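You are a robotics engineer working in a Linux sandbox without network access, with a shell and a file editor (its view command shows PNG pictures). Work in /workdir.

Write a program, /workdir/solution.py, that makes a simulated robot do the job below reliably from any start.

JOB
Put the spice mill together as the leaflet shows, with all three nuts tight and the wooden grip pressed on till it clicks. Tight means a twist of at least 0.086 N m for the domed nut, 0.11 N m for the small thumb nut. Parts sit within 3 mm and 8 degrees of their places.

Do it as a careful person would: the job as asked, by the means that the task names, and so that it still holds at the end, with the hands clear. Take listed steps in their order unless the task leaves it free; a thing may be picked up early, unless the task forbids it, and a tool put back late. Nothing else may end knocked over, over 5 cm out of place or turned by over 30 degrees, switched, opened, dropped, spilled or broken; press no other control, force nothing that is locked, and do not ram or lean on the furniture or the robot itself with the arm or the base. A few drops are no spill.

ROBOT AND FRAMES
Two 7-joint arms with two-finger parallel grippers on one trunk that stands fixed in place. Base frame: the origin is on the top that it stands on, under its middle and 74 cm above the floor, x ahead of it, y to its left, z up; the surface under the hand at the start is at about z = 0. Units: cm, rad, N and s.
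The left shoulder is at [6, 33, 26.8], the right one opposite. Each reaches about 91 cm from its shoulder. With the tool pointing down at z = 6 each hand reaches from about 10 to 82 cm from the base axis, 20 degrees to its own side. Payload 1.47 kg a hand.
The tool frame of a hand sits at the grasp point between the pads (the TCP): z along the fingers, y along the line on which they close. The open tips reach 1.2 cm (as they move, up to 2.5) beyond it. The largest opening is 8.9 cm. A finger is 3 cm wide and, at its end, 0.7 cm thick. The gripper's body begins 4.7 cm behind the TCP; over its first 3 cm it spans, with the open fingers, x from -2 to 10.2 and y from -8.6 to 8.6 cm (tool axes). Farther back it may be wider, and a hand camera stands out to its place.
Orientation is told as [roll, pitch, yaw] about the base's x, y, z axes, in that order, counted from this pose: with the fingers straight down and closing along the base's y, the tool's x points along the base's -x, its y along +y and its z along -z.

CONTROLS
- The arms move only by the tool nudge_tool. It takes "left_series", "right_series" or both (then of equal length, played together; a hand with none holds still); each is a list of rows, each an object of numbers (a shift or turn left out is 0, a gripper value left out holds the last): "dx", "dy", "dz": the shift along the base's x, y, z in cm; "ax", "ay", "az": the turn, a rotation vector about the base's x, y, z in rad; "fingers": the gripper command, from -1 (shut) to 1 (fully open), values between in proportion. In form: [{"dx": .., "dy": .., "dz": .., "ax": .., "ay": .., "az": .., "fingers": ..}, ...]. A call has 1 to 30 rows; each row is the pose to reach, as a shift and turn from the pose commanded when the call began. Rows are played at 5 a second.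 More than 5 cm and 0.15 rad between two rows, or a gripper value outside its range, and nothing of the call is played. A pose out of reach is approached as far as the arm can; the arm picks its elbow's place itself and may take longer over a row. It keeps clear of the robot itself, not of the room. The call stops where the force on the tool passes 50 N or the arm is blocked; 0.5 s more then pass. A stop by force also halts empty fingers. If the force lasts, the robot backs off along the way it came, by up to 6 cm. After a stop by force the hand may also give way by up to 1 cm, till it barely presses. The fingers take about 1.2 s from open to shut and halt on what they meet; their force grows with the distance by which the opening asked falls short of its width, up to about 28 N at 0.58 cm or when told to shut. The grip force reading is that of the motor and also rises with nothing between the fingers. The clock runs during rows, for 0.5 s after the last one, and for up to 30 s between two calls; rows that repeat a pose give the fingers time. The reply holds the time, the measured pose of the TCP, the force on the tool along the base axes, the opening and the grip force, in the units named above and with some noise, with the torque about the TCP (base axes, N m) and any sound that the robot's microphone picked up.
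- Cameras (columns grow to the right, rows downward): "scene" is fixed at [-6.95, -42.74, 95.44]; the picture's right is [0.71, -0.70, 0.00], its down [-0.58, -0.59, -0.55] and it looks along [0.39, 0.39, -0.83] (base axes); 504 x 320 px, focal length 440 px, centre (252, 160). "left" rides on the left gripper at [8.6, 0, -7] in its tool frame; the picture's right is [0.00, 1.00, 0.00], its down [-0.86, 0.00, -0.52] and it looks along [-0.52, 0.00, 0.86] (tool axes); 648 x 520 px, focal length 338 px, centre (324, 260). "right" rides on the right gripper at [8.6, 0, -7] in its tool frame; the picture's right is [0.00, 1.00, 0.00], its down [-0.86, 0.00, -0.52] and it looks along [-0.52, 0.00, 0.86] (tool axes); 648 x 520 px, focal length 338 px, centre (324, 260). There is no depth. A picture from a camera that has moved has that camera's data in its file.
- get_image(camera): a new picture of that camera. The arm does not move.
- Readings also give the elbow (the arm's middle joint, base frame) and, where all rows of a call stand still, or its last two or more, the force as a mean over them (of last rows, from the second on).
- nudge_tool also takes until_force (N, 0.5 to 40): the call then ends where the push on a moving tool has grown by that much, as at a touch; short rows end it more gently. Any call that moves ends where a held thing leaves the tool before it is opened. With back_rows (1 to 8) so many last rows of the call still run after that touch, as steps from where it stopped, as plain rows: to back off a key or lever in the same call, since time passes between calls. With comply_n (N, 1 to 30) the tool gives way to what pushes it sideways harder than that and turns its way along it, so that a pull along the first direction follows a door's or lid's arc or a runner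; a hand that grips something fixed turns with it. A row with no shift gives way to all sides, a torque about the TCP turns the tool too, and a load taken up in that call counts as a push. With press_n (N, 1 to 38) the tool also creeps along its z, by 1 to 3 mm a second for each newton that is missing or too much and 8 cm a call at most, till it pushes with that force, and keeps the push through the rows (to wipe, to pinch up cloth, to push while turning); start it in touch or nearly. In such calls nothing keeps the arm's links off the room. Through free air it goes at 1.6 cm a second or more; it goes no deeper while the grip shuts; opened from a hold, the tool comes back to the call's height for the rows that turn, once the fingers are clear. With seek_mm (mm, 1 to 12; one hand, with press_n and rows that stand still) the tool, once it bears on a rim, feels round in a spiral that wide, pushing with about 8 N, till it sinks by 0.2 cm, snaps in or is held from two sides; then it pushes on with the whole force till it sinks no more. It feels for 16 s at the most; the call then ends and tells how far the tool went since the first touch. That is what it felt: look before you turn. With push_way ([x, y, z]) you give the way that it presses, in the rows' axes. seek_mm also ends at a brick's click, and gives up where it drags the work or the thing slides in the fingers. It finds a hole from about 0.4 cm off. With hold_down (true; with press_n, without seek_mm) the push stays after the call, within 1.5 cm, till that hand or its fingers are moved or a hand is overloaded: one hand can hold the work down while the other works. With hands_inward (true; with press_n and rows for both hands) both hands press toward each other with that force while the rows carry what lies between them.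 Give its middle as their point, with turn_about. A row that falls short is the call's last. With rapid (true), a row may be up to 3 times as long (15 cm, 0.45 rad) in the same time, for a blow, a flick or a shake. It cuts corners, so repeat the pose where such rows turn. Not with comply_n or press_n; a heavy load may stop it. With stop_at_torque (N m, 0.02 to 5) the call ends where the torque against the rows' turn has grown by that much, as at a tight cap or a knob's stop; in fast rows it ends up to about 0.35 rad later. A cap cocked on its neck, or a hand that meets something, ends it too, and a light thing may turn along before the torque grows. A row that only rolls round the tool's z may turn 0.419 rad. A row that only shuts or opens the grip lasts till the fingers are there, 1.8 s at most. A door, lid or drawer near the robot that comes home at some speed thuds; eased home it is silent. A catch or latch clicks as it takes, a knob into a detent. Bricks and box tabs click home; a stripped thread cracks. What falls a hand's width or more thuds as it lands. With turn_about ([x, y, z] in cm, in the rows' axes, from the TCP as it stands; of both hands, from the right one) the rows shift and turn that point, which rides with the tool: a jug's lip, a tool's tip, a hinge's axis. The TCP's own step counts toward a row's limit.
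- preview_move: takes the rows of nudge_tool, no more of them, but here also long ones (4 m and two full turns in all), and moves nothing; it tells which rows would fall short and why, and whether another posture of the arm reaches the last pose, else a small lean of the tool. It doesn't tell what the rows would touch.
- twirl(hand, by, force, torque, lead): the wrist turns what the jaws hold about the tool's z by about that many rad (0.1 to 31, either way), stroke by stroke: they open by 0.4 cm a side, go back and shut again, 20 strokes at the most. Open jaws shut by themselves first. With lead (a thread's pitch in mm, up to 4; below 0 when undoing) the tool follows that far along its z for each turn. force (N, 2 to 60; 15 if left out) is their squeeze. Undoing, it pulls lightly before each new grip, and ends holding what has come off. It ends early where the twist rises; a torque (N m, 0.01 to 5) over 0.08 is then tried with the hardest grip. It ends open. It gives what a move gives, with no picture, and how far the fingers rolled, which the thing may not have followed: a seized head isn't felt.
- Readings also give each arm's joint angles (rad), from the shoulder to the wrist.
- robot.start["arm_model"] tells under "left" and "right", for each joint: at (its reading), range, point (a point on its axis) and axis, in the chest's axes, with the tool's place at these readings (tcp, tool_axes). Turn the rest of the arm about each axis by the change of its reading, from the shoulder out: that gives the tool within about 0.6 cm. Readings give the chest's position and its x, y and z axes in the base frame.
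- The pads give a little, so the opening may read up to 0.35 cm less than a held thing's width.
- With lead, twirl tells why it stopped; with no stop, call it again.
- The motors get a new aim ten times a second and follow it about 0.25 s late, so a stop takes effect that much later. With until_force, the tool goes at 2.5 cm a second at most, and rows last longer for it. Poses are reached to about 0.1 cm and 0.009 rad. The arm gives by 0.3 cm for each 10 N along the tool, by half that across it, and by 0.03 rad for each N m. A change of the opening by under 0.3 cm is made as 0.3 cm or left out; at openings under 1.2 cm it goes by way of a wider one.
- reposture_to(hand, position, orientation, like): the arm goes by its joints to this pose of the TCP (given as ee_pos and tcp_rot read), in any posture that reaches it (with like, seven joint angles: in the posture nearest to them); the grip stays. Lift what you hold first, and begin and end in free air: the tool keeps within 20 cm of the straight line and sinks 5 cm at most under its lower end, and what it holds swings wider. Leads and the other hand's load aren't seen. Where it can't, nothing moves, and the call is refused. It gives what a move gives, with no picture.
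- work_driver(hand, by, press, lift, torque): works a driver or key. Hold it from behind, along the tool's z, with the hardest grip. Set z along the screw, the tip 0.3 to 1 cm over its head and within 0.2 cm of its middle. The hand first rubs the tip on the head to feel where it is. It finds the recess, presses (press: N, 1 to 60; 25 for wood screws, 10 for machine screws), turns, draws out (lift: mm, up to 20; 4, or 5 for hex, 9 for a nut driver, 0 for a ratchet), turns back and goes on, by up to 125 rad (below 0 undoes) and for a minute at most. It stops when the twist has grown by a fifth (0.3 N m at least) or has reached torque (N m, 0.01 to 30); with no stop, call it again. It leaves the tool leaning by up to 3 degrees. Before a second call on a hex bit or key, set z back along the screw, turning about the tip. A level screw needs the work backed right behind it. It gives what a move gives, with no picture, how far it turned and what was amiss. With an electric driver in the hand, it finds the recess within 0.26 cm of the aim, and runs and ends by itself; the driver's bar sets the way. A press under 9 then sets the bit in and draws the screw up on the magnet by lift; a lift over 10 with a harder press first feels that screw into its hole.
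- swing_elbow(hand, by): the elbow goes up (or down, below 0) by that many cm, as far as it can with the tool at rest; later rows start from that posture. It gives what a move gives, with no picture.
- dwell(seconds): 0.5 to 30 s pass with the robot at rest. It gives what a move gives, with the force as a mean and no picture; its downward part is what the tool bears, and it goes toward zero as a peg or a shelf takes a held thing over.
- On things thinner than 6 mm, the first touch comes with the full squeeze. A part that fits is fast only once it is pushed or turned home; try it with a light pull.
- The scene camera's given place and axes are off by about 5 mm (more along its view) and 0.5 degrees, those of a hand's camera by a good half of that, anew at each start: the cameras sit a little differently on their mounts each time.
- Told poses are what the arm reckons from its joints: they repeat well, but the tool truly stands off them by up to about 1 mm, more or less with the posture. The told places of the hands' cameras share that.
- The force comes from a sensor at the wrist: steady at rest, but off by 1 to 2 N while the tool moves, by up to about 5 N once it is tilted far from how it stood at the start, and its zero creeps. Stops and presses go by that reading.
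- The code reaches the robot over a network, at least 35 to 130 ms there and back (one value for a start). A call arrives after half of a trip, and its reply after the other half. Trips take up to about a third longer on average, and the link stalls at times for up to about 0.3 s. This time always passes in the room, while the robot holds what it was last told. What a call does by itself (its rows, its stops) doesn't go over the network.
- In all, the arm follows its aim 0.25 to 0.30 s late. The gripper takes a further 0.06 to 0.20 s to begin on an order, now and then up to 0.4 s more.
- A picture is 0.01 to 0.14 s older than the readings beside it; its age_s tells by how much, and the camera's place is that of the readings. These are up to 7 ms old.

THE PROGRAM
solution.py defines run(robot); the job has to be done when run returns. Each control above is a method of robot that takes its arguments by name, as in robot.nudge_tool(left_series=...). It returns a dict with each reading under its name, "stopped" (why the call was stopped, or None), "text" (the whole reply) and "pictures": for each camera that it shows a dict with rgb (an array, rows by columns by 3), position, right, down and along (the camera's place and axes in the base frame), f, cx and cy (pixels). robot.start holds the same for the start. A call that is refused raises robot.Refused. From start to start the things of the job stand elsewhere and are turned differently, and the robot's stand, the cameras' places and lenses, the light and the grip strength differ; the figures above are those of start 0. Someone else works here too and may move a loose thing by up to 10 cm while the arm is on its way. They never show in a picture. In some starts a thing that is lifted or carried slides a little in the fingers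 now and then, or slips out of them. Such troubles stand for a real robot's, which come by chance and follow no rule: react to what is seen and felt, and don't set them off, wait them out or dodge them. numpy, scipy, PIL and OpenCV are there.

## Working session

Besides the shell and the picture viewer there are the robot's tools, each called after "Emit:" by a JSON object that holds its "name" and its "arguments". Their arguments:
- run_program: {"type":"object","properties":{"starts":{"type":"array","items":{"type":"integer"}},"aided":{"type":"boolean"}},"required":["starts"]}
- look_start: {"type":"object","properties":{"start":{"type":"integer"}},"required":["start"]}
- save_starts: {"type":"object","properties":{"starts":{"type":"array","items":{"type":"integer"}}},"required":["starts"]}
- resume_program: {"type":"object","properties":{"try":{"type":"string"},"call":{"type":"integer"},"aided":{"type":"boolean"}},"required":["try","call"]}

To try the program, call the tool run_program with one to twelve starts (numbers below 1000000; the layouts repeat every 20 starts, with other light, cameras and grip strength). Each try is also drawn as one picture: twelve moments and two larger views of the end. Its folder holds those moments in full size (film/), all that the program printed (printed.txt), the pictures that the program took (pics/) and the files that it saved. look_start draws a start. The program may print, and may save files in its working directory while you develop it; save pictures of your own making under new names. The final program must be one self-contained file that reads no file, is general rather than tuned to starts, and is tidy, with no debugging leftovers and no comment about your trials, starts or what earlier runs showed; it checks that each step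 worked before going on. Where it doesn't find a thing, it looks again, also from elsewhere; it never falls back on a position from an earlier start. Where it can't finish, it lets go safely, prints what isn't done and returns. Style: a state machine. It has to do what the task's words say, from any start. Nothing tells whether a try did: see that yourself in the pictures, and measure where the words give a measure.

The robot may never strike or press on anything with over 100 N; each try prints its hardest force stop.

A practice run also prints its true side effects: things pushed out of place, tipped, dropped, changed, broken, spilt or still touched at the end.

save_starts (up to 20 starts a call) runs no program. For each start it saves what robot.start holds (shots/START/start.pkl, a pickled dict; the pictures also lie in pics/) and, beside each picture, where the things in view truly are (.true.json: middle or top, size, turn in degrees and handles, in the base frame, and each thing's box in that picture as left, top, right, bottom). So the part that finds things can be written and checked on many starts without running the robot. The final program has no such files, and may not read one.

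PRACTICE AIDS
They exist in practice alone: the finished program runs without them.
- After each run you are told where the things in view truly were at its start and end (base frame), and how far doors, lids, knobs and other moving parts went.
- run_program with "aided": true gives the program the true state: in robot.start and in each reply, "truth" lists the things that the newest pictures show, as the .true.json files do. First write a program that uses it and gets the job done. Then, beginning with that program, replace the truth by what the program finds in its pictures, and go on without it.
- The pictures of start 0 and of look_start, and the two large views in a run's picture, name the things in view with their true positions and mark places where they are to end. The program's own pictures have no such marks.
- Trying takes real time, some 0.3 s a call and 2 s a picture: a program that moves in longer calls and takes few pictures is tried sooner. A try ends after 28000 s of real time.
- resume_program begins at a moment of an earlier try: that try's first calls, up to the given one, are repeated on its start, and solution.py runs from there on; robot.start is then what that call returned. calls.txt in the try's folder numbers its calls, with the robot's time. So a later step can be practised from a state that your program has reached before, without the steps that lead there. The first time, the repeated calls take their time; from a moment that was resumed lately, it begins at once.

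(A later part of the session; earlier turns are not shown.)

```bash
cd /workdir; cat src/70_hands.py src/40_body.py
```

```text
# ---------------------------------------------------------------- moving the arms

SHUT = 0.0
PITCH = 0.1
MOST_CALLS = 2500


class Trouble(Exception):
    """A step did not go as meant."""


class Shortfall(Trouble):
    """The robot would not make a move, or not all of it."""


@dataclass
class Load:
    name: str
    width: float
    thing: Thing  # in the tool's frame


class Rig:
    def __init__(self, robot, bench):
        self.robot, self.bench, self.reply, self.calls, self.heard = robot, bench, robot.start, 0, ""
        self.hands = [Hand(self, side) for side in ("left", "right")]
        self.hands[0].other, self.hands[1].other = self.hands[::-1]

    def call(self, control, **arguments):
        self.calls += 1
        try:
            self.reply = getattr(self.robot, control)(**arguments)
        except self.robot.Refused as refusal:
            raise Shortfall(f"refused: {refusal}") from None
        self.heard += str(self.reply.get("heard") or "")
        for hand in self.hands:
            hand.read()
        return self.reply["stopped"]


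class Hand:
    def __init__(self, rig, side):
        self.rig, self.bench, self.side, self.chain = rig, rig.bench, side, Chain(rig.robot.start, side)
        self.sign = 1 if side == "left" else -1
        self.mount, self.load, self.other, self.barred = np.zeros(6), None, None, []
        self.shoulder = Block(both(9.5), both(9.5), (17, 36), at=self.chain.points[0] * [1, 1, 0])
        self.home = np.array([20, 55 * self.sign, 32]), tool_axes(-2.15 * self.sign)
        self.home_q = next(self.chain.postures(*self.home))
        self.read()

    def read(self):
        def reading(key):
            return np.array(self.rig.reply[f"{self.side}_{key}"], float)

        self.p, self.R, self.q = reading("ee_pos"), from_angles(reading("tcp_rot")), reading("joint angles")
        self.width, self.force, self.torque = float(reading("grip_width")), reading("ft_force"), reading("ft_torque")
        if self.load:
            self.bench.things[self.load.name] = self.load.thing.placed(self.R, self.p)

    def pose_for(self, thing):
        """The tool's pose that brings the held part to this pose."""
        R = thing.R @ self.load.thing.R.T
        return thing.t - R @ self.load.thing.t, R

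    def blocks(self, q=None):
        p, R = (self.p, self.R) if q is None else self.chain.forward(q)[:2]
        return [Blocks(finger_blocks(self.width) + palm_blocks(self.width), R, p),
                Blocks(self.chain.link_blocks(self.q if q is None else q) + [self.shoulder])]

    def picture(self):
        picture = self.rig.robot.get_image(camera=self.side)["pictures"][self.side]
        own = [Blocks(finger_blocks(self.width) + palm_blocks(self.width)[-4:], self.R, self.p, 0.06),
               Blocks(self.chain.link_blocks(self.q)[:2])]
        return View(picture, self.side, self.mount, own + self.other.blocks(), self.bench.things)

    def sight_in(self, views):
        """Corrects the camera's mount by where its pictures, the last from this pose, show the fingertips."""
        told = views[-1].project(self.p + self.R @ [1.29, 0, tip_reach(self.width)])
        miss = (told - fingertips(views, told)) * 12 / views[-1].f
        if np.linalg.norm(miss) < 1:
            self.mount = self.mount + np.linalg.solve(UNKNOWN_MOUNT, 300 ** 2 * miss @ AT_TIPS)
        for view in views:
            view.set_mount(self.mount)

    def fits(self, q, ground, obstacles, margin=1.5):
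        """Whether the arm keeps clear of the things, of itself and of the obstacles in this posture."""
        p, R, joints, _ = self.chain.forward(q)
        palm = palm_dots(4.0)[::3] @ R.T + p
        limb = np.r_[np.linspace(joints[3], joints[4], 7), np.linspace(joints[4], p - 19 * R[:, 2], 4)]
        return (distance(p[:2], self.other.chain.points[0][:2]) > 27 and ground.gap(limb, 6) > 5.5
                and Blocks(self.chain.link_blocks(q)[:2] + [CAMERA_STAND]).distance(palm).min() > 2
                and Blocks([CAMERA_STAND]).distance(limb).min() > 7
                and all(blocks.distance(palm).min() > margin and blocks.distance(limb).min() > margin + 4.5 for blocks in obstacles))

    def strain(self, p, q):
        """How awkward a posture is, with the hand at p."""
        return self.chain.strain(q) + 0.05 * max(-self.sign * p[1] - 5, 0)

    def reach(self, p, R, ground, obstacles, sweep=0.0, margin=1.5):
        """A posture for the pose from which the wrist can still turn clockwise by `sweep`, or None."""
        for q in self.chain.postures(p, R):
            wrist = q[6] - sweep * self.chain.forward(q)[3][6, 2]
            if abs(wrist) < 2.98 and all(distance(q, bad) > 0.4 for bad in self.barred) and self.fits(q, ground, obstacles, margin):
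                return q
        return None

    def route(self, p, R, q, least=0):
        """How high to rise before and after the swing to a pose so that it is free, with the posture after it."""
        ground, obstacles = self.bench.ground(self.load and self.load.name), self.other.blocks()
        width, berth = round(self.width, 1), 2.5 if distance(p, self.p) < 25 else 5
        dots = np.vstack([finger_dots(width)[::5], palm_dots(width)[::2], *([self.load.thing.dots(100)] if self.load else [])])

        def free(q):
            tcp, tool, _, _ = self.chain.forward(q)
            radius = berth if min(distance(tcp[:2], p[:2]), distance(tcp[:2], self.p[:2])) > 8 else 2.5
            return ground.gap(dots @ tool.T + tcp, radius) > 2.5 and self.fits(q, ground, obstacles, 0.5)

        for height in (height for height in (0, 16, 22, 28, 34, 40, 46) if height >= least):
            start, end = (np.array([*point[:2], max(point[2], height)]) for point in (self.p, p))
            first, last = self.chain.inverse(start, self.R, self.q, 0), self.chain.inverse(end, R, q)
            if first is not None and last is not None:
                if all(map(free, np.linspace(first, last, 8 + int(distance(start, end) / 4 + 4 * np.abs(last - first).max())))):
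                    return start, end, last
        return None

    def travel(self, p, R, q):
        """Goes to a pose; where the robot refuses, on a higher way with shorter legs. A posture that fails is barred."""
        for least, bow in ((0, 12), (28, 4)):
            try:
                return self.swing(p, R, q, least, bow)
            except Shortfall as shortfall:
                reason = shortfall
        self.barred.append(q)
        raise reason

    def swing(self, p, R, q, least, most_bow):
        """Swings to a pose by the joints, in legs that are short enough for the arm to take them as planned."""
        start, end, q = self.route(p, R, q, least) or (*(np.array([*point[:2], max(point[2], 34)]) for point in (self.p, p)), q)
        if start[2] > self.p[2] + 0.1:
            self.move(start)
        bow = distance(self.chain.forward((self.q + q) / 2)[0], (self.p + end) / 2)
        for posture in np.linspace(self.q, q, 2 + int(np.sqrt(bow / most_bow)))[1:-1]:
            self.repose(*self.chain.forward(posture)[:2], posture)
        self.repose(end, R, q)
        if end[2] > p[2] + 0.1:
            self.move(p, R)

    def repose(self, p, R, q):
        stopped = self.rig.call("reposture_to", hand=self.side, position=[float(x) for x in p],
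                                orientation=[float(x) for x in to_angles(R)], like=[float(x) for x in q])
        self.mind_load()
        if stopped or distance(self.p, p) > 1:
            raise Trouble(f"the {self.side} arm did not get there: {stopped}")

    @property
    def parked(self):
        return distance(self.p, self.home[0]) < 1 and angle_between(self.R, self.home[1]) < 0.1

    def park(self):
        if not self.parked:
            self.travel(*self.home, self.home_q)

    def mind_load(self):
        if self.load and self.width < self.load.width * 0.5:
            name, self.load = self.load.name, None
            raise Trouble(f"the {name} slipped out")

    def play(self, poses, **options):
        """Plays poses, each with an opening or without, and tells whether the call was stopped."""
        rows = []
        for p, R, *opening in poses:
            row = dict(zip(("dx", "dy", "dz", "ax", "ay", "az"), [*(p - self.p), *turn_vector(R @ self.R.T)]))
            row.update({"fingers": np.clip(2 * width / WIDEST - 1, -1, 1) for width in opening})
            rows.append({key: float(value) for key, value in row.items()})
        stopped = self.rig.call("nudge_tool", **{f"{self.side}_series": rows}, **options)
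        self.mind_load()
        if "out of reach" in self.rig.reply["text"]:
            raise Shortfall(f"the {self.side} arm fell short")
        return bool(stopped)

    def stroke(self, height, first, sweep, opening):
        """Opens the fingers, turns them back to the first yaw, shuts them and turns on; tells whether the twist has risen."""
        def yielding(z):
            return np.array([*(self.p[:2] + 0.015 * np.clip(self.force[:2], -5, 5)), z])

        yaw = first - sweep / 2 + wrap(heading(self.R @ DOWN) - first + sweep / 2)
        back = [yaw - 0.004, *np.linspace(yaw, first + 0.004, int(abs(first - yaw) / 0.41) + 2)]
        self.play([(yielding(height), tool_axes(a), opening) for a in back] + [(yielding(height), tool_axes(first), SHUT)])
        on = [(yielding(height - PITCH * a / (2 * np.pi)), tool_axes(first - a)) for a in np.linspace(0, sweep, 6)[1:]]
        return self.play(on, stop_at_torque=0.1) or self.torque[2] > 0.1

    def grip(self, width):
        self.play([(self.p, self.R, width)] * 2)

    def let_go(self, width):
        self.load = None
        self.grip(width)

    def line(self, p, R, step):
        swivel = turn_vector(R @ self.R.T)
        count = int(max(distance(p, self.p) / step, np.linalg.norm(swivel) / 0.12)) + 1
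        return [(self.p + (p - self.p) * s, turn(swivel * s) @ self.R) for s in np.arange(1, count + 1) / count]

    def move(self, p, R=None, step=2.5):
        """A straight move through free air."""
        R = self.R if R is None else R
        poses = self.line(p, R, step) + [(p, R)] * 2
        for k in range(0, len(poses), 30):
            if self.play(poses[k:k + 30]):
                raise Trouble(f"the {self.side} hand was stopped: {self.rig.reply['stopped']}")
        if distance(self.p, p) > 0.6:
            raise Shortfall(f"the {self.side} arm fell short")

    def feel(self, p, force=3.0, step=0.15):
        """A straight move that ends at a touch; tells how much of the way is left."""
        way = unit(p - self.p)
        for _ in range(int(distance(p, self.p) / step / 28) + 1):
            if self.play(self.line(p, self.R, step)[:30], until_force=force):
                break
        return (p - self.p) @ way

    def vantage(self, marks, shape, eyes, spans, slants, obstacles=()):
        """The pose and posture for the best look at some points, from another side than the other eyes, or None."""
        target, ground, body = marks.mean(0), self.bench.ground(), self.other.blocks()
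        options = []
        for span, slant, bearing, upright in product(spans, slants, circle(18), (False, True)):
            p, R = camera_pose(target, span, bearing, slant, upright)
            alike = [1 - abs(np.sin(bearing - np.arctan2(*(eye - target)[1::-1]))) for eye in eyes]
            cost = 2 * max(alike, default=0) + 0.04 * span + 0.4 * abs(slant - slants[0]) + 0.5 * (1 + R[2, 2])
            options.append((cost + 0.04 * angle_between(R, self.R), p, R))
        good = []
        for cost, p, R in sorted(options, key=lambda option: option[0]):
            bound = min((option[0] for option in good), default=np.inf)
            if cost > bound:
                break
            if ground.gap(np.r_[finger_dots(0.5)[::5], palm_dots(0.5)[::2]] @ R.T + p, 2.5) < 2.5:
                continue
            eye = p + R @ CAMERA_AT
            cost += 4 * np.mean(~in_sight(marks + 0.7 * unit(eye - marks), eye, body, self.bench.things, shape))
            q = self.reach(p, R, ground, [*body, *obstacles], margin=3.5) if cost < bound else None
            if q is not None and cost + self.chain.strain(q) < bound and self.route(p, R, q):
                good.append((cost + self.chain.strain(q), p, R, q))
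        return good[-1][1:] if good else None

    def picture_from(self, p, R, q):
        self.travel(p, R, q)
        if abs(self.width - 0.5) > 0.3:
            self.grip(0.5)
        return self.picture()


# ---------------------------------------------------------------- the robot's own body

DOWN = np.diag([-1.0, 1.0, -1.0])
CAMERA_AT = np.array([8.6, 0, -7.0])
SIGHT = 0.42  # a hand's camera sees freely past the fingers at this angle to them
WIDEST = 8.9


def tool_axes(yaw, lean=0.0):
    """Fingers down; a positive lean lifts the camera's side of the hand."""
    return about_z(yaw) @ about_y(lean) @ DOWN


def from_angles(angles):
    return about_z(angles[2]) @ about_y(angles[1]) @ turn([angles[0], 0, 0]) @ DOWN


def to_angles(R):
    M = R @ DOWN
    return [np.arctan2(M[2, 1], M[2, 2]), np.arcsin(np.clip(-M[2, 0], -1, 1)), heading(M)]


def camera_pose(target, span, bearing, slant, upright):
    """The tool's pose for looking at a point from this bearing, with the camera over or under the fingers."""
    R = tool_axes(bearing, SIGHT + slant) if upright else tool_axes(bearing + np.pi, SIGHT - slant)
    return target - R @ (CAMERA_AT + span * np.array([-np.sin(SIGHT), 0, np.cos(SIGHT)])), R


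def tip_reach(width):
    """How far the fingertips stand beyond the TCP at this opening."""
    return np.sqrt(30.25 - (width / 2 - 0.9) ** 2) - 2.99


def finger_blocks(width):
    tip, blocks = tip_reach(width), []
    for s in both(1):
        inner = s * width / 2
        blocks += [Block(both(1.5), (inner, inner + s * 0.7), (tip - 4.2, tip)),
                   Block(both(0.8), (inner + s * 0.3, inner + s * 1.35), (tip - 4.2, tip - 0.85)),
                   Block(both(0.9), (inner + s * 0.2, inner + s * 1.9), (tip - 5.2, tip - 3.3))]
    return blocks


def palm_blocks(width):
    tip = tip_reach(width)
    blocks = [Block((-2.1, 2.4), both(5.3), (-9, -4.7)), Block(both(4.4), both(4.6), (-20, -9)),
              Block((-6, -3), both(1.8), (-12, -8)), Block((2, 9.5), both(2.2), (-13.5, -8)),
              Block((7, 10.5), both(2.4), (-10.5, -6.3))]
    for s in both(1):
        blocks += [Block(both(0.8), (0, s * 4.3), (-2.2, 0), at=(0, s * (width / 2 + 1.7), tip - 4.2), R=turn([-s * 0.6, 0, 0])),
                   Block(both(0.8), (0, s * min(width / 2 + 5.3, 8.7)), (-9, tip - 6.6))]
    return blocks


@lru_cache(None)
def finger_dots(width):
    return np.vstack([block.lines(0.45)[:, :3] for block in finger_blocks(width)])


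@lru_cache(None)
def palm_dots(width):
    return np.vstack([block.lines(1.2)[:, :3] for block in palm_blocks(width)] + [palm_blocks(width)[0].skin(1.2)])


def link_block(a, b, radius):
    return Block(both(radius), both(radius), (-radius / 2, np.linalg.norm(b - a) + radius / 2), at=a, R=swing(UP, unit(b - a)))


class Blocks:
    """Many blocks at once, placed by R and t."""

    def __init__(self, blocks, R=np.eye(3), t=np.zeros(3), margin=0.0):
        self.R = R @ np.array([b.R for b in blocks])
        self.at = np.array([b.at for b in blocks]) @ R.T + t
        self.lo, self.hi = np.array([b.lo for b in blocks]) - margin, np.array([b.hi for b in blocks]) + margin

    def own(self, P):
        return (P[None] - self.at[:, None]) @ self.R

    def distance(self, P):
        Q = self.own(P)
        return np.linalg.norm(np.maximum(np.maximum(self.lo[:, None] - Q, Q - self.hi[:, None]), 0), axis=2).min(0)

    def hides(self, P, eye):
        Q = self.own(P)
        enter, leave = crossing(Q, self.own(eye[None]) - Q, self.lo[:, None], self.hi[:, None])
        return (np.maximum(enter, 0) < np.minimum(leave, 1)).any(0)


CAMERA_STAND = Block((-8, 9), both(6), (0, 90))


class Chain:
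    """An arm's joints."""

    def __init__(self, start, side):
        model, chest = start["arm_model"][side], np.array(start["chest position"])
        self.rest, self.limits = np.array(model["at"]), np.array(model["range"])
        self.points, self.axes = np.array(model["point"]) + chest, unit(model["axis"])
        self.tcp, self.tool = np.array(model["tcp"]) + chest, np.array(model["tool_axes"]).T
        self.sense = np.sign(self.axes[0, 2])
        self.cross = np.cross(np.eye(3), self.axes[:, None])
        self.cross2 = self.cross @ self.cross

    def forward(self, q):
        """The tool's place and axes, and each joint's place and axis."""
        angle = (q - self.rest)[:, None, None]
        steps = np.eye(3) + np.sin(angle) * self.cross + (1 - np.cos(angle)) * self.cross2
        R, t, points, axes = np.eye(3), np.zeros(3), np.empty((7, 3)), np.empty((7, 3))
        for i in range(7):
            points[i], axes[i] = R @ self.points[i] + t, R @ self.axes[i]
            R = R @ steps[i]
            t = points[i] - R @ self.points[i]
        return R @ self.tcp + t, R @ self.tool, points, axes

    def inverse(self, p, R, q, margin=0.08):
        lo, hi = self.limits[:, 0] + margin, self.limits[:, 1] - margin
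        for _ in range(40):
            tcp, tool, points, axes = self.forward(q)
            error = np.r_[(p - tcp) / 30, turn_vector(R @ tool.T)]
            if np.abs(error).max() < 2e-3:
                return q
            J = np.r_[np.cross(axes, tcp - points).T / 30, axes.T]
            for _ in range(2):
                step = J.T @ np.linalg.solve(J @ J.T + 1e-4 * np.eye(6), error)
                blocked = ((q <= lo) & (step < 0)) | ((q >= hi) & (step > 0))
                if not blocked.any():
                    break
                J[:, blocked] = 0
            q = np.clip(q + step * min(1, 0.5 / (np.abs(step).max() + 1e-9)), lo, hi)
        return None

    def postures(self, p, R):
        """Joint angles for a pose, with the elbow high and with it to either side."""
        wrist = p - 22 * R[:, 2] - self.points[0]
        for sway in (0, -0.6, 0.6):
            q = np.array([self.sense * np.arctan2(wrist[1], wrist[0]) - 0.8 * sway, -0.4, sway, 2.3, 0, 1.0, 0])
            _, tool, _, axes = self.forward(q)
            q[6] = np.clip(turn_vector(swing(R[:, 2], tool[:, 2]) @ R @ tool.T) @ axes[6], -2.9, 2.9)
            q = self.inverse(p, R, q)
            if q is not None and q[1] > -1.4 and abs(q[2]) < 1.4 and abs(q[4]) < 1.7 and q[5] > 0.3:
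                yield q

    @staticmethod
    def strain(q):
        limits = 2 * max(0, abs(q[6]) - 2.55) + max(0, 0.5 - q[5]) + 2 * max(0, q[3] - 2.7) + max(0, 1.6 - q[3])
        return 0.3 * abs(q[2]) + 0.15 * abs(q[4]) + limits

    def link_blocks(self, q):
        """The column, the upper arm, the forearm and the wrist."""
        tcp, tool, points, _ = self.forward(q)
        return [link_block(points[0] * [1, 1, 0], points[0], 5.5), link_block(points[1], points[3], 6.5),
                link_block(points[3], points[4], 6), link_block(points[4], tcp - 19 * tool[:, 2], 5)]
```

```bash
cd /workdir; cat src/60_bench.py src/20_parts.py
```

```text
# ---------------------------------------------------------------- what stands where

TABLE = np.array([(-4, -66), (68, 66)])


class Ground:
    """The height of whatever stands within some radius of each place."""
    CORNER, SIZE = np.array([-15, -85]), np.array([100, 170])

    def __init__(self, things):
        self.points, self.maps = np.vstack([np.zeros((1, 3)), *(thing.skin for thing in things)]), {}

    def cells(self, P, cell):
        return tuple((np.clip(P[:, :2] - self.CORNER, 0, self.SIZE) / cell + 0.5).astype(int).T)

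    def height(self, P, radius):
        cell = max(0.1, radius / 5)
        if radius not in self.maps:
            grid = np.zeros((self.SIZE / cell).astype(int) + 2, np.float32)
            np.maximum.at(grid, self.cells(self.points, cell), self.points[:, 2].astype(np.float32))
            span = 2 * round(radius / cell) + 1
            self.maps[radius] = cv2.dilate(grid, cv2.getStructuringElement(cv2.MORPH_ELLIPSE, (span, span)))
        return self.maps[radius][self.cells(P, cell)]

    def gap(self, P, radius):
        return (P[:, 2] - self.height(P, radius)).min()

    def stand(self, thing, flip=0.0):
        """The thing stood on its foot, or with a flip on its head, at the place where it is."""
        R = about_z(heading(thing.R @ about_y(flip))) @ about_y(flip)
        level = resting(thing.shape, R, 0).moved([*thing.middle[:2], 0])
        return level.moved(np.median(self.height(level.dots(100), 0.2)) * UP)


@lru_cache(2)
def ground_of(*things):
    return Ground(things)


class Bench:
    def __init__(self):
        self.things, self.boards, self.fitted, self.woods, self.mistaken = {}, [], [], {}, []

    @property
    def box(self):
        return self.things["box"]

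    def ground(self, without=None):
        return ground_of(*self.boards, *(thing for name, thing in self.things.items() if name != without))

    def move_box(self, box):
        for name in self.fitted:
            self.things[name] = self.things[name].within(self.box.R, self.box.t).placed(box.R, box.t)
        self.things["box"] = box

    def find_fixtures(self, views):
        """Finds the box, the boards, the leaflet and the napkin, and with them how the cameras are mounted."""
        self.woods = {side: wood_colour([view for view in views if view.side == side]) for side in ("left", "right")}
        relief = Relief(views, *TABLE, 0.4)
        (box,), = relief.peaks(poses_of("box"), 1, 1)
        boards = [board for board, in relief.peaks(poses_of("board"), 40, 1, [box]) if shade(board, views, self.woods)[2] < -0.2]
        boards = boards[:1] + [board for board in boards if distance(board.t, boards[0].t) > 22][:1]
        if len(boards) < 2:
            return False
        box, *self.boards = adjust([box, *boards], [LEVEL] * 3, views, (8, 6, 4, 3, 2, 1.5), UNKNOWN_MOUNT)
        leaflets = relief.peaks(poses_of("leaflet"), 4, 1, [box, *self.boards])
        self.things["box"] = self.front_forward(box, views)
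        self.things["leaflet"] = best_of([refine(leaflet, views, tie=LEVEL) for leaflet, in leaflets], views)
        self.find_fittings(views)
        self.find_napkin(views)
        return support(box, views)[0] > 0.4

    def front_forward(self, box, views):
        """The box with the side that bears the yellow label as its front."""
        def label(box):
            P = box.at([(-6.05, y, z) for y in np.linspace(-2, 2, 9) for z in (5.7, 6.0, 6.3)])
            facing = [view for view in views if unit(view.eye - P[0]) @ box.R[:, 0] < -0.17]
            seen = [tint(view.colours(P, box.shape), self.woods[view.side]) for view in facing]
            seen = [np.percentile(tints[:, 0] + tints[:, 2], 70) for tints in seen if len(tints) > 15]
            return np.median(seen) if seen else -0.6

        return max(box, box.moved(R=about_z(np.pi)), key=label)

    def find_fittings(self, views):
        def choices(board, fittings):
            for R in (board.R, board.R @ about_z(np.pi)):
                things = {name: Thing(SHAPES[name], R, board.t + R @ place) for name, place in fittings.items()}
                yield sum(support(thing, views)[1] for thing in things.values()), things

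        ways = [[max(choices(*pair), key=lambda choice: choice[0]) for pair in zip(boards, FITTINGS)]
                for boards in (self.boards, self.boards[::-1])]
        for _, things in max(ways, key=lambda way: way[0][0] + way[1][0]):
            self.things.update(things)

    def find_napkin(self, views):
        x, y = np.meshgrid(*(np.arange(*ends) for ends in TABLE.T), indexing="ij")
        P, votes = np.c_[x.ravel(), y.ravel(), np.ones(x.size)], np.zeros(x.size)
        for view in views:
            tints = tint(view.colours(P), self.woods[view.side])
            votes[view.sees(P)] += np.where(tints[:, 2] > 0.4, 1, -0.5)
        _, labels, stats, _ = cv2.connectedComponentsWithStats((votes > 0).reshape(x.shape).astype(np.uint8))
        for k in np.flatnonzero(stats[1:, cv2.CC_STAT_AREA] > 30) + 1:
            middle, size, angle = cv2.minAreaRect(P[labels.ravel() == k, :2].astype(np.float32))
            block = Block(both(size[0] / 2 + 1), both(size[1] / 2 + 1), (0, 7.5))
            self.things[f"napkin {k}"] = Thing(Shape([block], gap=5), about_z(np.radians(angle)), [*middle, 0])

    def off_colour(self, kind, thing, views):
        lo, hi = np.array(LOOKS[kind][1:]).T
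        colour = shade(thing, views, self.woods)
        return (((colour - np.clip(colour, lo, hi)) / (0.4, 0.15, 0.15)) ** 2).sum()

    def merit(self, kind, thing, views, ground):
        """About 1 for a part that is really there: by its edges, its colour and how it rests."""
        P = thing.dots(300)
        gaps = P[:, 2] - ground.height(P, 0.2)
        unsteady = max(gaps.min() - 0.3, 0) + (0 if kind in KEPT_ON else 2 * np.mean(gaps < -0.35))
        return support(thing, views)[1] / LOOKS[kind][0] - min(self.off_colour(kind, thing, views), 2) - unsteady

    def candidates(self, kind, relief, count, each):
        """Where a part of this kind may be, with its merit, the best first."""
        ground, found, keeper = self.ground(), [], self.things.get(KEPT_ON.get(kind))
        if keeper:
            thing = refine(Thing(SHAPES[kind], keeper.R, keeper.t), relief.views, (3, 2, 1.5), STANDING)
            merit = self.merit(kind, thing, relief.views, ground)
            if merit > 0.45:
                return [(merit, thing)]
        taken = [thing for name, thing in self.things.items() if name not in ("rails", "peg")]
        taken += [thing for thing in self.mistaken if thing.shape is SHAPES[kind]]
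        for poses in relief.peaks(poses_of(kind), count, each, taken):
            views = best_views(poses[0], relief.views)
            if views and self.off_colour(kind, poses[0], views) < 2:
                things = [refine(pose, views, (4, 3, 2)) for pose in poses] + [refine(ground.stand(poses[0]), views, tie=LEVEL)]
                found += [(self.merit(kind, thing, views, ground), thing) for thing in things]
        return sorted(found, key=lambda pair: -pair[0])

    def find_parts(self, relief):
        """Enters the parts that are not yet known and that the pictures show."""
        for kind, names in NAMES.items():
            missing = [name for name in names if name not in self.things]
            found = self.candidates(kind, relief, int(4 + 60 / LOOKS[kind][0]), 4) if missing else []
            for name in missing:
                if found and found[0][0] > 0.25:
                    self.things[name] = found[0][1]
                    found = [pair for pair in found if distance(pair[1].middle, self.things[name].middle) > 1.8]

    def find_parts_anew(self, relief):
        loose = {name: self.things.pop(name) for name in KIND if name in self.things and name not in self.fitted}
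        self.find_parts(relief)
        self.things.update({name: thing for name, thing in loose.items() if name not in self.things})

    def measure_all(self, views):
        """Measures the box, the boards and the cameras' mounts once more, now along with the parts that are well seen."""
        parts = [self.things[name] for name in KIND if name in self.things and support(self.things[name], views)[0] > 0.5]
        fixtures = [self.box, *self.boards]
        fitted = adjust(fixtures + parts, [LEVEL] * 3 + [FREE] * len(parts), views, (4, 3, 2, 2, 1.5, 1.5) * 3, UNKNOWN_MOUNT)
        self.things["box"], *self.boards = fitted[:3]
        self.find_fittings(views)

    def locate(self, name, views):
        """Measures a part in close pictures of the place where it is thought to be, or forgets it."""
        kind, guess = KIND[name], self.things.pop(name)
        ground, reach = self.ground(), guess.shape.radius + 4

        def merit(thing):
            return self.merit(kind, thing, views, ground)

        def levelled(thing):
            stood = ground.stand(thing, np.pi * (thing.R[2, 2] < 0))
            return best_of([refine(stood, views, (span, 3, 2, 1.5), LEVEL) for span in (3, 5, 8)], views)

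        found = self.candidates(kind, Relief(views, guess.middle[:2] - reach, guess.middle[:2] + reach, 0.15), 3, 5)
        thing = max([refine(guess, views), levelled(guess), *(thing for _, thing in found)], key=merit)
        for angle in (0.3, 0.12):
            turns = [*leanings((0, 1), (angle, 4)), turn(np.pi * thing.R[:, 0])]
            thing = max((refine(thing.moved(R=R), views) for R in turns), key=merit)
        if kind in SAME_WAY_UP and thing.R[2, 2] < 0:
            thing = thing.moved(R=turn(np.pi * thing.R[:, 0]))
        level = levelled(thing)
        if merit(level) > merit(thing) - 0.08 * abs(merit(thing)) - 0.1 * (angle_between(level.R, thing.R) < 0.07):
            thing = level
        if merit(thing) < 0.3 or support(thing, views)[0] < 0.38:
            self.mistaken.append(guess)
            return False
        if kind == "drawer":
            thing = max(thing, thing.moved(1.8 * thing.R[:, 0], turn(np.pi * thing.R[:, 2])), key=lambda way: self.knob(way, views))
        if kind in ROUND:
            thing = Thing(thing.shape, about_z(np.arctan2(thing.R[1, 2], thing.R[0, 2])) @ about_y(tilt(thing.R)), thing.t)
        self.things[name] = keyed(kind, thing, views) if kind in KEYS else thing
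        return True

    def knob(self, drawer, views):
        """How well the pictures show a knob where the drawer has it in this pose."""
        self.things["drawer"] = drawer
        return support(Thing(KNOB, drawer.R, drawer.t), views)[1]

    def confirm(self, name, view, earlier):
        """Whether a part is still where it was measured; the new picture then goes into the measure."""
        thing = self.things[name]
        tie = STANDING if tilt(thing.R) > 0.01 else SHIFT_ONLY
        seen = best_of([refine(thing, [view], (span, 4, 3, 2, 1.5), tie) for span in (4, 8, 12)], [view])
        if distance(seen.t, thing.t) > 0.5 or support(seen, [view])[0] < 0.4:
            return False
        self.things[name] = refine(seen, [view, *earlier], (4, 3, 2, 1.5), tie)
        return True

    def measure_mill(self, views, things=(), ties=()):
        """Measures the box, the spindle and the crank, which may shift a little, along with other things."""
        names = [name for name in ("spindle", "crank") if name in self.fitted]
        if "crank" in names:
            self.things["crank"] = self.swung(self.things["crank"], views)
        own = [self.box, *(self.things[name] for name in names)]
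        own_ties = [LEVEL, STANDING, SWINGING][:len(own)]
        box, *rest = adjust([*own, *things], [*own_ties, *ties], views, (4, 3, 2, 2, 1.5, 1.5), KNOWN_MOUNT)
        self.move_box(box)
        self.things.update(zip(names, rest))
        return rest[len(names):]

    @staticmethod
    def swung(crank, views):
        """The crank as it has swung round the spindle and drooped."""
        def best_among(swings):
            ways = [Thing(crank.shape, about_z(heading(crank.R) + swing) @ about_y(droop), crank.t)
                    for swing, droop in product(swings, (0, 0.04, 0.08, 0.12))]
            ways.sort(key=lambda way: -support(way, views)[1])
            return best_of([refine(way, views, (3, 2, 1.5), SWINGING) for way in [crank, *ways[:8]]], views)

        near = best_among(np.arange(-4, 5) * 0.04)
        far = near if support(near, views)[0] > 0.5 else best_among(circle(120))
        return far if support(far, views)[0] > 0.55 else near

    def follow_box(self, views):
        """Measures the box anew and tells how far it has moved."""
        old = self.things.pop("box")
        box = refine(old, views, (8, 5, 3, 2, 1.5), LEVEL)
        if support(box, views)[0] < 0.45:
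            places = Relief(views, old.t[:2] - 25, old.t[:2] + 25, 0.4).peaks(poses_of("box"), 3, 2)
            box = best_of([box, *(refine(pose, views, (8, 5, 3, 2, 1.5), LEVEL) for poses in places for pose in poses)], views)
            if box.R[:, 0] @ old.R[:, 0] < 0:
                box = box.moved(R=about_z(np.pi))
        self.things["box"] = old
        self.move_box(box)
        return distance(box.t, old.t) + 9 * angle_between(box.R, old.R)


# ---------------------------------------------------------------- the things of the job
# Each has its origin under its middle; the box's x points to its back.

BOARD_TOP, BOX_TOP, STUD_Y, SPINDLE_TOP, PIN_X = 0.8, 7.2, 6.8, 18.2, 8.55

SHAPES = {
    "box": Shape(
        [Block(both(6), both(8.2), (1.2, BOX_TOP)), Block(both(6.5), both(8.8), (0, 1.2)), tube(2.55, 3.2, BOX_TOP, 7.9)]
        + [Turned([(0, BOX_TOP), (0.9, BOX_TOP), (0.9, 8), (0.3, 8), (0.3, 9.5), (0, 9.5)], at=(0, y, 0)) for y in both(STUD_Y)],
        [Block(both(3.3), both(0.45), (BOX_TOP, 7.9)), Block((-6, 4), both(3), (1.2, 4.6)), tube(0, 0.65, 4.9, BOX_TOP)], gap=0.4),
    "drawer": Shape(
        [Block((-3.7, 5.5), both(2.8), (0, 3.2)),
         Turned([(0, 3.7), (0.35, 3.7), (0.35, 4.4), (0.8, 4.8), (0.8, 5.5), (0, 5.5)], at=(0, 0, 1.6), R=about_y(-np.pi / 2))],
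        [Block((-3.25, 5.05), both(2.35), (0.45, 3.2))], gap=0.35, rounding=0.2),
    "spindle": Shape([tube(0, 0.6, 0, 11.25), Block(both(0.4), both(0.4), (11.25, 12.15)), tube(0, 0.3, 12.15, 13.3)]),
    "cone": Shape([Turned([(0.62, 0), (1.55, 0), (1.55, 0.8), (1.03, 2), (0.62, 2)])]),
    "ring": Shape([tube(1.8, 2.4, 0, 2)] + [Block((s * 2.3, s * 3.1), both(0.28), (0, 0.65)) for s in both(1)], rounding=0.08),
    "hopper": Shape(
        [Turned([(2.52, 0), (2.9, 0), (2.9, 1.1), (3.9, 5), (3.55, 5), (2.52, 1.1)]), tube(0.69, 1.08, 3.2, 4)]
        + [Block(both(1.11), (s * 2.7, s * 7.9), (0, 0.4)) for s in both(1)]
        + [Block(both(0.25), (s * 0.9, s * 3.3), (3.5, 4)) for s in both(1)],
        [tube(0, 0.38, 0, 0.4, at=(0, y, 0)) for y in both(STUD_Y)], gap=0.35, rounding=0.12),
    "thumb nut": Shape([Turned([(0.3, 0), (0.6, 0), (0.6, 1.04), (1.08, 1.04), (1.08, 2), (0.3, 2)])], rounding=0.04),
    "cover": Shape([Turned([(0.69, 0), (3.45, 0), (3.45, 0.5), (3.9, 0.5), (3.9, 0.8), (1.18, 1.4), (1.18, 2.6), (0.69, 2.6)])], gap=0.35),
    "collar": Shape([tube(0.7, 1.3, 0, 1)], rounding=0.1),
    "crank": Shape(
        [Block(both(1.1), both(1.1), (0, 1)), Block((1.1, 9.5), both(0.8), (0, 0.52)), tube(0, 0.25, 0.52, 2.4, at=(PIN_X, 0, 0))],
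        [Block(both(0.45), both(0.45), (0, 1))], rounding=0.1),
    "washer": Shape([tube(0.39, 1.15, 0, 0.3)], rounding=0.06),
    "domed nut": Shape([Turned([(0.3, 0), (1.28, 0), (1.28, 1.05), (1.15, 1.05), (1.05, 1.5), (0.75, 1.95), (0.3, 2.2),
                                (0, 2.2), (0, 1.2), (0.3, 1.2)])], rounding=0.08),
    "grip": Shape([Turned([(0.27, 0), (0.8, 0), (1.28, 1.18), (1.28, 2.6), (0.98, 3.2), (0.39, 3.5), (0, 3.5), (0, 2), (0.27, 2)])]),
    "board": Shape([Block(both(14), both(11), (0, BOARD_TOP))], gap=0.6, rounding=0.05),
    "holder": Shape([tube(0.7, 1.54, 0, 3)]),
    "rails": Shape([Block(both(1.9), (s * 3.17, s * 3.83), (0, 0.85)) for s in both(1)]),
    "peg": Shape([tube(0, 0.8, -1, 0), tube(0, 0.28, 0, 0.7)]),
    "leaflet": Shape([Block((0, 0.3), both(21), (0, 32), R=about_y(0.6))], gap=1.0),
}

# What stands on each of the two boards, and the parts that are kept on it.
FITTINGS = [{"holder": (9, -7.2, BOARD_TOP)}, {"rails": (10, 2.5, BOARD_TOP), "peg": (-10, 7.5, 1.8)}]
KEPT_ON = {"spindle": "holder", "washer": "peg"}

# The small features that show how a nearly round part is turned, with the angle after which they repeat.
KEYS = {
    "spindle": (Shape([Block(both(0.4), both(0.4), (11.25, 12.15))], gap=0.12), np.pi / 2),
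    "ring": (Shape([Block((s * 2.4, s * 3.1), both(0.28), (0, 0.65)) for s in both(1)], gap=0.12), np.pi),
}
KNOB = Shape(SHAPES["drawer"].solids[1:], gap=0.15)
ROUND = ("cone", "thumb nut", "cover", "collar", "washer", "domed nut", "grip")
SAME_WAY_UP = ("collar", "washer")

# From the largest part to the least: the length of edge that it shows, then its lightness, redness and yellowness.
LOOKS = {
    "hopper": (38, (-1.7, -0.7), (0.35, 1.05), (-0.3, -0.1)),
    "drawer": (21, (-0.95, 0.1), (-0.15, 0.05), (-0.05, 0.25)),
    "cover": (13, (-0.5, 0.4), (-0.3, -0.1), (-0.38, -0.17)),
    "crank": (15, (-1.3, -0.3), (-0.4, 0), (-0.36, -0.15)),
    "spindle": (4.5, (-0.8, 0.4), (-0.4, -0.15), (-0.35, -0.1)),
    "washer": (3.5, (-0.5, 0.8), (-0.4, -0.1), (-0.4, -0.1)),
    "ring": (9, (-0.7, 0), (-0.4, -0.12), (-0.33, -0.1)),
    "cone": (5, (-0.8, 0.2), (-0.4, -0.12), (-0.36, -0.15)),
    "collar": (6, (-1.85, -0.5), (-0.3, 0.05), (-0.33, 0.03)),
    "domed nut": (5.5, (-1.1, -0.1), (-0.15, 0.2), (0.1, 0.8)),
    "thumb nut": (3.5, (-1.3, 0.5), (-0.25, 0.3), (-0.25, 0.8)),
    "grip": (2.5, (-0.45, 0.3), (-0.15, 0.1), (-0.05, 0.2)),
}
NAMES = {kind: ["left thumb nut", "right thumb nut"] if kind == "thumb nut" else [kind] for kind in LOOKS}
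KIND = {name: kind for kind, names in NAMES.items() for name in names}
```

```bash
cd /workdir; cat dev/t_dry.py dev/dry_all.sh /tmp/t16.py dev/build.py dev/lg.sh; cat src/debug.py
```

```text
from lib import *
import lib
class Fake:
    class Refused(Exception): pass
    def __init__(s):
        s.start=S0; s.r={k:v for k,v in S0.items() if k!='pictures'}; s.n=0; s.strokes=0; s.pics=0
    def set(s,side,p,R,q):
        s.r.update({side+'_ee_pos':p,side+'_tcp_rot':to_angles(R),side+'_joint angles':q})
    def nudge_tool(s,left_series=None,right_series=None,**o):
        side='left' if left_series else 'right'; rows=left_series or right_series; s.n+=1
        assert len(rows)<=30,len(rows); s.last=(side,{k:round(v,2) for k,v in rows[-1].items()})
        p0=np.array(s.r[side+'_ee_pos']); R0=from_angles(s.r[side+'_tcp_rot']); q=np.array(s.r[side+'_joint angles']); text=''; pl,Rl=p0,R0
        for row in rows:
            p=p0+[row['dx'],row['dy'],row['dz']]; R=turn([row['ax'],row['ay'],row['az']])@R0
            a=turn_vector(Rl.T@R); assert distance(p,pl)<=5 and (np.linalg.norm(a)<=0.15 or (np.hypot(*a[:2])<1e-3 and abs(a[2])<0.419)),(p-pl,a); pl,Rl=p,R
            q2=CH[side].inverse(p,R,q,0.0)
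            if q2 is None: text='out of reach'; break
            if s.state=='PUSH_HOME' and s.job.target().own(p)[0]>-6.95 and p[2]<6: break
            q=q2; s.set(side,p,R,q)
            if 'fingers' in row:
                w=(row['fingers']+1)*4.45
                if w==0 and s.state in('GRASP','SCREW'): w=s.job.plan.pinch.band.width
                s.r[side+'_grip_width']=w
        s.r.update(text=text,stopped='torque' if 'stop_at_torque' in o else None,heard='snap'); s.r[side+'_ft_torque']=[0,0,.2]
        return dict(s.r)
    def reposture_to(s,hand,position,orientation,like):
        s.last=(hand,np.round(position,1),np.round(orientation,2),np.round(like,2)); s.n+=1; p=np.array(position); R=from_angles(orientation); q=CH[hand].inverse(p,R,np.array(like))
        if q is None: raise s.Refused('no posture')
        s.set(hand,p,R,q); s.r['stopped']=None; return dict(s.r)
    def get_image(s,camera):
        s.pics+=1
        R=from_angles(s.r[camera+'_tcp_rot']); p=np.array(s.r[camera+'_ee_pos'])
        return {'pictures':{camera:dict(rgb=np.zeros((520,648,3),np.uint8),position=p+R@CAMERA_AT,right=R[:,1],down=R@[-.855,0,-.518],along=R@[-.518,0,.855],f=338,cx=324,cy=260)}}
lib.refine=lambda t,*a,**k:t; lib.support=lambda t,v:(0.7,5); lib.best_of=lambda t,v:t[0]; lib.keyed=lambda k,t,v:t; lib.adjust=lambda t,*a:t
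def locate(b,name,views):
    t=b.things[name]
    if KIND[name] in SAME_WAY_UP and t.R[2,2]<0: t=t.moved(R=turn(np.pi*t.R[:,0]))
    if KIND[name] in ROUND: t=Thing(t.shape,about_z(np.arctan2(t.R[1,2],t.R[0,2]))@about_y(tilt(t.R)),t.t)
    b.things[name]=t; return True
Bench.locate=locate
def bench(job,s):
    th,bo=pickle.load(open(f'/tmp/bench{s}.pkl','rb')); b=job.bench; tr=survey_data(s)[1]
    b.boards=[Thing(SHAPES['board'],*x) for x in bo]
    for n,(R,t) in th.items(): b.things[n]=Thing(Shape([Block(both(10),both(7),(0,7.5))],gap=5) if 'nap' in n else SHAPES[KIND.get(n,n)],R,t)
    if 'collar' not in th: b.things['collar']=Thing(SHAPES['collar'],about_z(-.7)@about_y(.49),[46.7,-53,.56])
    for n,k in KIND.items():
        t=b.things[n]; e,tt=err(tr,k,t)
        if k in KEPT_ON: b.things[n]=Thing(t.shape,np.eye(3),b.things[KEPT_ON[k]].t); continue
        g=b.ground(n)
        if tt<3 or tt>177: b.things[n]=g.stand(t,np.pi*(tt>90))
        else:
            if k in ROUND: t=t.moved(R=about_z(np.arctan2(t.R[1,2],t.R[0,2]))@about_y(np.radians(tt))@t.R.T)
            b.things[n]=t
for s in map(int,sys.argv[1:]):
    r=Fake(); job=Job(r); r.job=job; bench(job,s); out=[]; T=Counter()
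    for st in State:
        def wrapd(f,name):
            def g():
                r.state=name; t0=time.process_time()
                try: n=f()
                except Trouble as e:
                    import traceback; print(name,e,[f'{x.name}:{x.lineno}' for x in traceback.extract_tb(e.__traceback__)[1:]],[(h.p.round(1),h.q.round(2)) for h in job.rig.hands],r.last); raise SystemExit
                finally: T[name]+=time.process_time()-t0
                if name=='CHOOSE':
                    p=job.plan; R=p.pinch.pose(p.spin,job.part)[1]
                    out.append(f"{job.step.name[:5]}:{p.hand.side[0]}{'' if p.to_seat else '>DOWN'} {p.cost:.1f} l{p.pinch.lean:.1f}"+(f" o{p.opening-p.pinch.band.width:.1f}" if p.opening-p.pinch.band.width<1 else '')+(f" d{p.goal.drop:.1f}" if p.goal.drop else ''))
                if name=='CARRY' and job.hand.other.parked: out.append('NOHELPER')
                return n
            return g
        if st is not State.FINISH: setattr(job,st.name.lower(),wrapd(getattr(job,st.name.lower()),st.name))
    print('---',s); job.run(State.SQUARE_BOX); print('; '.join(out)); print(r.n,r.pics,{k:round(v) for k,v in T.items() if v>1},flush=True)
export OMP_NUM_THREADS=1 OPENBLAS_NUM_THREADS=1
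cd /workdir
echo "$@" | tr ' ' '\n' | xargs -P2 -I{} sh -c 'timeout 200 python dev/t_dry.py {} > /tmp/dry{}.txt 2>&1'
for s in "$@"; do tail -4 /tmp/dry$s.txt; done
import sys; sys.path.insert(0,'/workdir/dev')
src=open('/workdir/dev/t_dry.py').read(); exec(src[:src.index('for s in map(int')])
r=Fake(); job=Job(r); r.job=job; bench(job,16)
b=job.bench
log,_=survey_data(16); ims=[]
for e in log:
    p=e['pic'] if 'pic' in e else None
print(log[0].keys())
for st in STEPS[:9]:
    b.things[st.name]=Thing(b.things[st.name].shape,np.eye(3),np.array(st.seat)).placed(b.box.R,b.box.t); b.fitted.append(st.name)
job.step=STEPS[9]; P=Planner(job.rig,job.step,[]); part=job.part
print(part.t,part.R,b.box.t,[x.t for x in b.boards])
for band in BANDS['crank']:
    for spin in band.sides:
        for lean in np.arange(-5,6)*np.pi/16:
            R=part.R@tool_axes(spin,lean); res=Counter()
            for pinch in pinches(band,lean):
                if not suits('crank',pinch,spin): res['self']+=1; continue
                p,R=pinch.pose(spin,part); w=band.width
                fingers = np.r_[finger_dots(w), finger_dots(min(w + 0.7, WIDEST))] @ R.T + p
                if fingers[:,2].min()<0.05: res['table']+=1
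                elif P.ground.gap(fingers,0.2)<0.05: res['fing']+=1
                elif P.ground.gap(palm_dots(w + 1) @ R.T + p, 0.9) < 0.6: res['palm']+=1
                elif not P.room(p,R,w): res['out']+=1
                else: res['OK'+''.join(h.side[0] for h in job.rig.hands if P.posture(h,p,R) is not None)]+=1
            if any(k not in('self','table','fing') for k in res): print(band.x,band.width,round(spin,2),round(lean,2),dict(res))
import glob,sys
def source(debug=None):
    s=''.join(open(f).read() for f in sorted(glob.glob('/workdir/src/[0-9]*.py')))
    for d in (debug.split(',') if debug else []): s+='\n\n'+open(f'/workdir/src/{d}.py').read()
    return s.rstrip('\n')+'\n'
if __name__=='__main__':
    s=source(sys.argv[1] if len(sys.argv)>1 else None)
    for a in sys.argv[2:]:
        k=a.split('=')[0]; assert f'\n{k} = None\n' in s; s=s.replace(f'\n{k} = None\n',f'\n{k} = {a.split("=",1)[1]}\n')
    compile(s,'s','exec'); open('/workdir/solution.py','w').write(s)
grep -v '^    [0-9]' /workdir/runs/$1/log.txt | awk '/^\[/{printf "%s",$0;next}{print}' | grep -v '^     [a-z]' | cut -c1-${2:-190}
# ================================================================ development harness
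import os, pickle, time, traceback

cv2.setNumThreads(1)
RESUME = None
STOP_AFTER = None
TRUE = {'spice mill box': 'box', 'spice drawer': 'drawer', 'mill spindle': 'spindle', 'cone burr': 'cone', 'ring burr': 'ring',
        'red hopper': 'hopper', 'hopper cover': 'cover', 'spacer collar': 'collar', 'iron crank': 'crank', 'crank washer': 'washer',
        'small thumb nut': 'thumb nut', 'domed nut': 'domed nut', 'wooden crank grip': 'grip'}
SHAPE_NAME = {id(shape): name for name, shape in SHAPES.items()}


def pack(t):
    return SHAPE_NAME.get(id(t.shape)) or t.shape.solids[0].hi, t.R, t.t


def unpack(p):
    shape = SHAPES[p[0]] if isinstance(p[0], str) else Shape([Block(both(p[0][0]), both(p[0][1]), (0, p[0][2]))], gap=5)
    return Thing(shape, p[1], p[2])


def snapshot(job):
    b = job.bench
    return dict(things={n: pack(t) for n, t in b.things.items()}, boards=[pack(t) for t in b.boards], fitted=list(b.fitted),
                woods=b.woods, mistaken=[pack(t) for t in b.mistaken], mounts=[h.mount for h in job.rig.hands],
                reply={k: v for k, v in job.rig.reply.items() if k != 'pictures'})


def restore(job, s):
    b = job.bench
    b.things.clear()
    b.things.update({n: unpack(p) for n, p in s['things'].items()})
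    b.boards, b.fitted, b.woods, b.mistaken = [unpack(p) for p in s['boards']], list(s['fitted']), s['woods'], [unpack(p) for p in s['mistaken']]
    job.rig.reply = s['reply']
    for h, m in zip(job.rig.hands, s['mounts']):
        h.mount = m
        h.read()


class Recorder:
    def __init__(self, robot, n=0, start=None):
        self.robot, self.n, self.Refused, self.truth, self.clock = robot, n, robot.Refused, [], 0
        self.start = {**(start or {}), **robot.start}
        self.tape, self.log = open('tape.pkl', 'wb'), open('log.txt', 'w')
        self.keep('start', {}, self.start)

    def say(self, text):
        self.log.write(text + '\n')
        self.log.flush()

    def keep(self, control, arguments, reply):
        r = {k: v for k, v in reply.items() if k != 'pictures'}
        r['pictures'] = {s: {k: v for k, v in p.items() if k != 'rgb'} for s, p in reply.get('pictures', {}).items()}
        pickle.dump((self.n, control, arguments, r), self.tape)
        self.tape.flush()
        if control == 'get_image' and reply.get('truth'):
            self.truth = reply['truth']
        self.clock = reply.get('clock', self.clock)

    def __getattr__(self, control):
        def call(**a):
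            self.n += 1
            try:
                r = getattr(self.robot, control)(**a)
            except self.robot.Refused as e:
                self.keep(control, a, {'refused': str(e)})
                self.say(f'    {self.n} {control} REFUSED {e}')
                raise
            self.keep(control, a, r)
            if control == 'get_image':
                self.say(f"    {self.n} pic {a['camera']}")
            else:
                s = a.get('hand') or ('left' if 'left_series' in a else 'right')
                rows = a.get(s + '_series', [])
                o = ' '.join(f'{k}={v:.2g}' for k, v in a.items() if isinstance(v, (int, float)))
                f = lambda k, n=2: ','.join(f'{x:.{n}f}' for x in r[f'{s}_{k}'])
                self.say(f"    {self.n} {s[0]} {len(rows) or control} {o} p {f('ee_pos')} r {f('tcp_rot')} w {r[s + '_grip_width']:.2f} F {f('ft_force', 1)} Tz {r[s + '_ft_torque'][2]:.3f}"
                         + (f" STOP {r['stopped'][:60]}" if r['stopped'] else '') + (f" HEARD {r['heard']}" if r.get('heard') else ''))
            return r
        return call


def compare(job, truth, name):
    thing = job.things.get(name)
    found = [t for t in truth if TRUE.get(t['name']) == KIND.get(name, name)]
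    if thing is None:
        return f'{name}: unknown'
    text = f"{name} at {np.round(thing.middle, 2)} tilt {np.degrees(tilt(thing.R)):.0f} yaw {np.degrees(heading(thing.R)):.0f}"
    if found:
        t = min(found, key=lambda t: distance(t['centre'], thing.middle))
        text += f" | err {np.round(thing.middle - t['centre'], 2)} tilt {t['tilt']} yaw {t['yaw'] + 90:.0f}"
    return text


def instrument(job, rec):
    def wrapped(f, name):
        def g():
            if name == 'NEXT_PART':
                pickle.dump(snapshot(job), open(f'snap_{rec.n}.pkl', 'wb'))
                if STOP_AFTER in job.bench.fitted:
                    return State.FINISH
            t0, result = time.process_time(), 'TROUBLE'
            rec.say(f"[{rec.n} {rec.clock:.0f}s] {name} {job.step.name if job.step else ''}")
            try:
                result = f()
                return result
            except Trouble as e:
                result = f'TROUBLE {e}'
                raise
            finally:
                text = f"  => {getattr(result, 'name', result)} cpu {time.process_time() - t0:.1f}"
                if name == 'CHOOSE' and job.plan:
                    p = job.plan
                    text += f" {p.hand.side} seat {p.to_seat} cost {p.cost:.1f} x {p.pinch.band.x} lean {p.pinch.lean:.2f} aside {p.pinch.aside} depth {p.pinch.depth} open {p.opening:.1f} drop {p.goal.drop:.2f}"
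                elif name == 'SURVEY':
                    text += ''.join('\n     ' + compare(job, rec.truth, n) for n in ('box', *KIND))
                elif name != 'NEXT_PART':
                    text += ' ' + compare(job, rec.truth, job.step.name if job.step else 'box')
                rec.say(text)
        return g
    for state in State:
        if state is not State.FINISH:
            setattr(job, state.name.lower(), wrapped(getattr(job, state.name.lower()), state.name))


def run(robot):
    if RESUME:
        folder, n = RESUME
        rec = Recorder(robot, n, pickle.load(open('/workdir/shots/0/start.pkl', 'rb')))
    else:
        rec = Recorder(robot)
    job = Job(rec)
    instrument(job, rec)
    try:
        if RESUME:
            restore(job, pickle.load(open(f'/workdir/runs/{folder}/snap_{n}.pkl', 'rb')))
        job.run(State.NEXT_PART if RESUME else State.SURVEY)
    except Exception:
        rec.say(traceback.format_exc())
        print(traceback.format_exc()[-600:])
```

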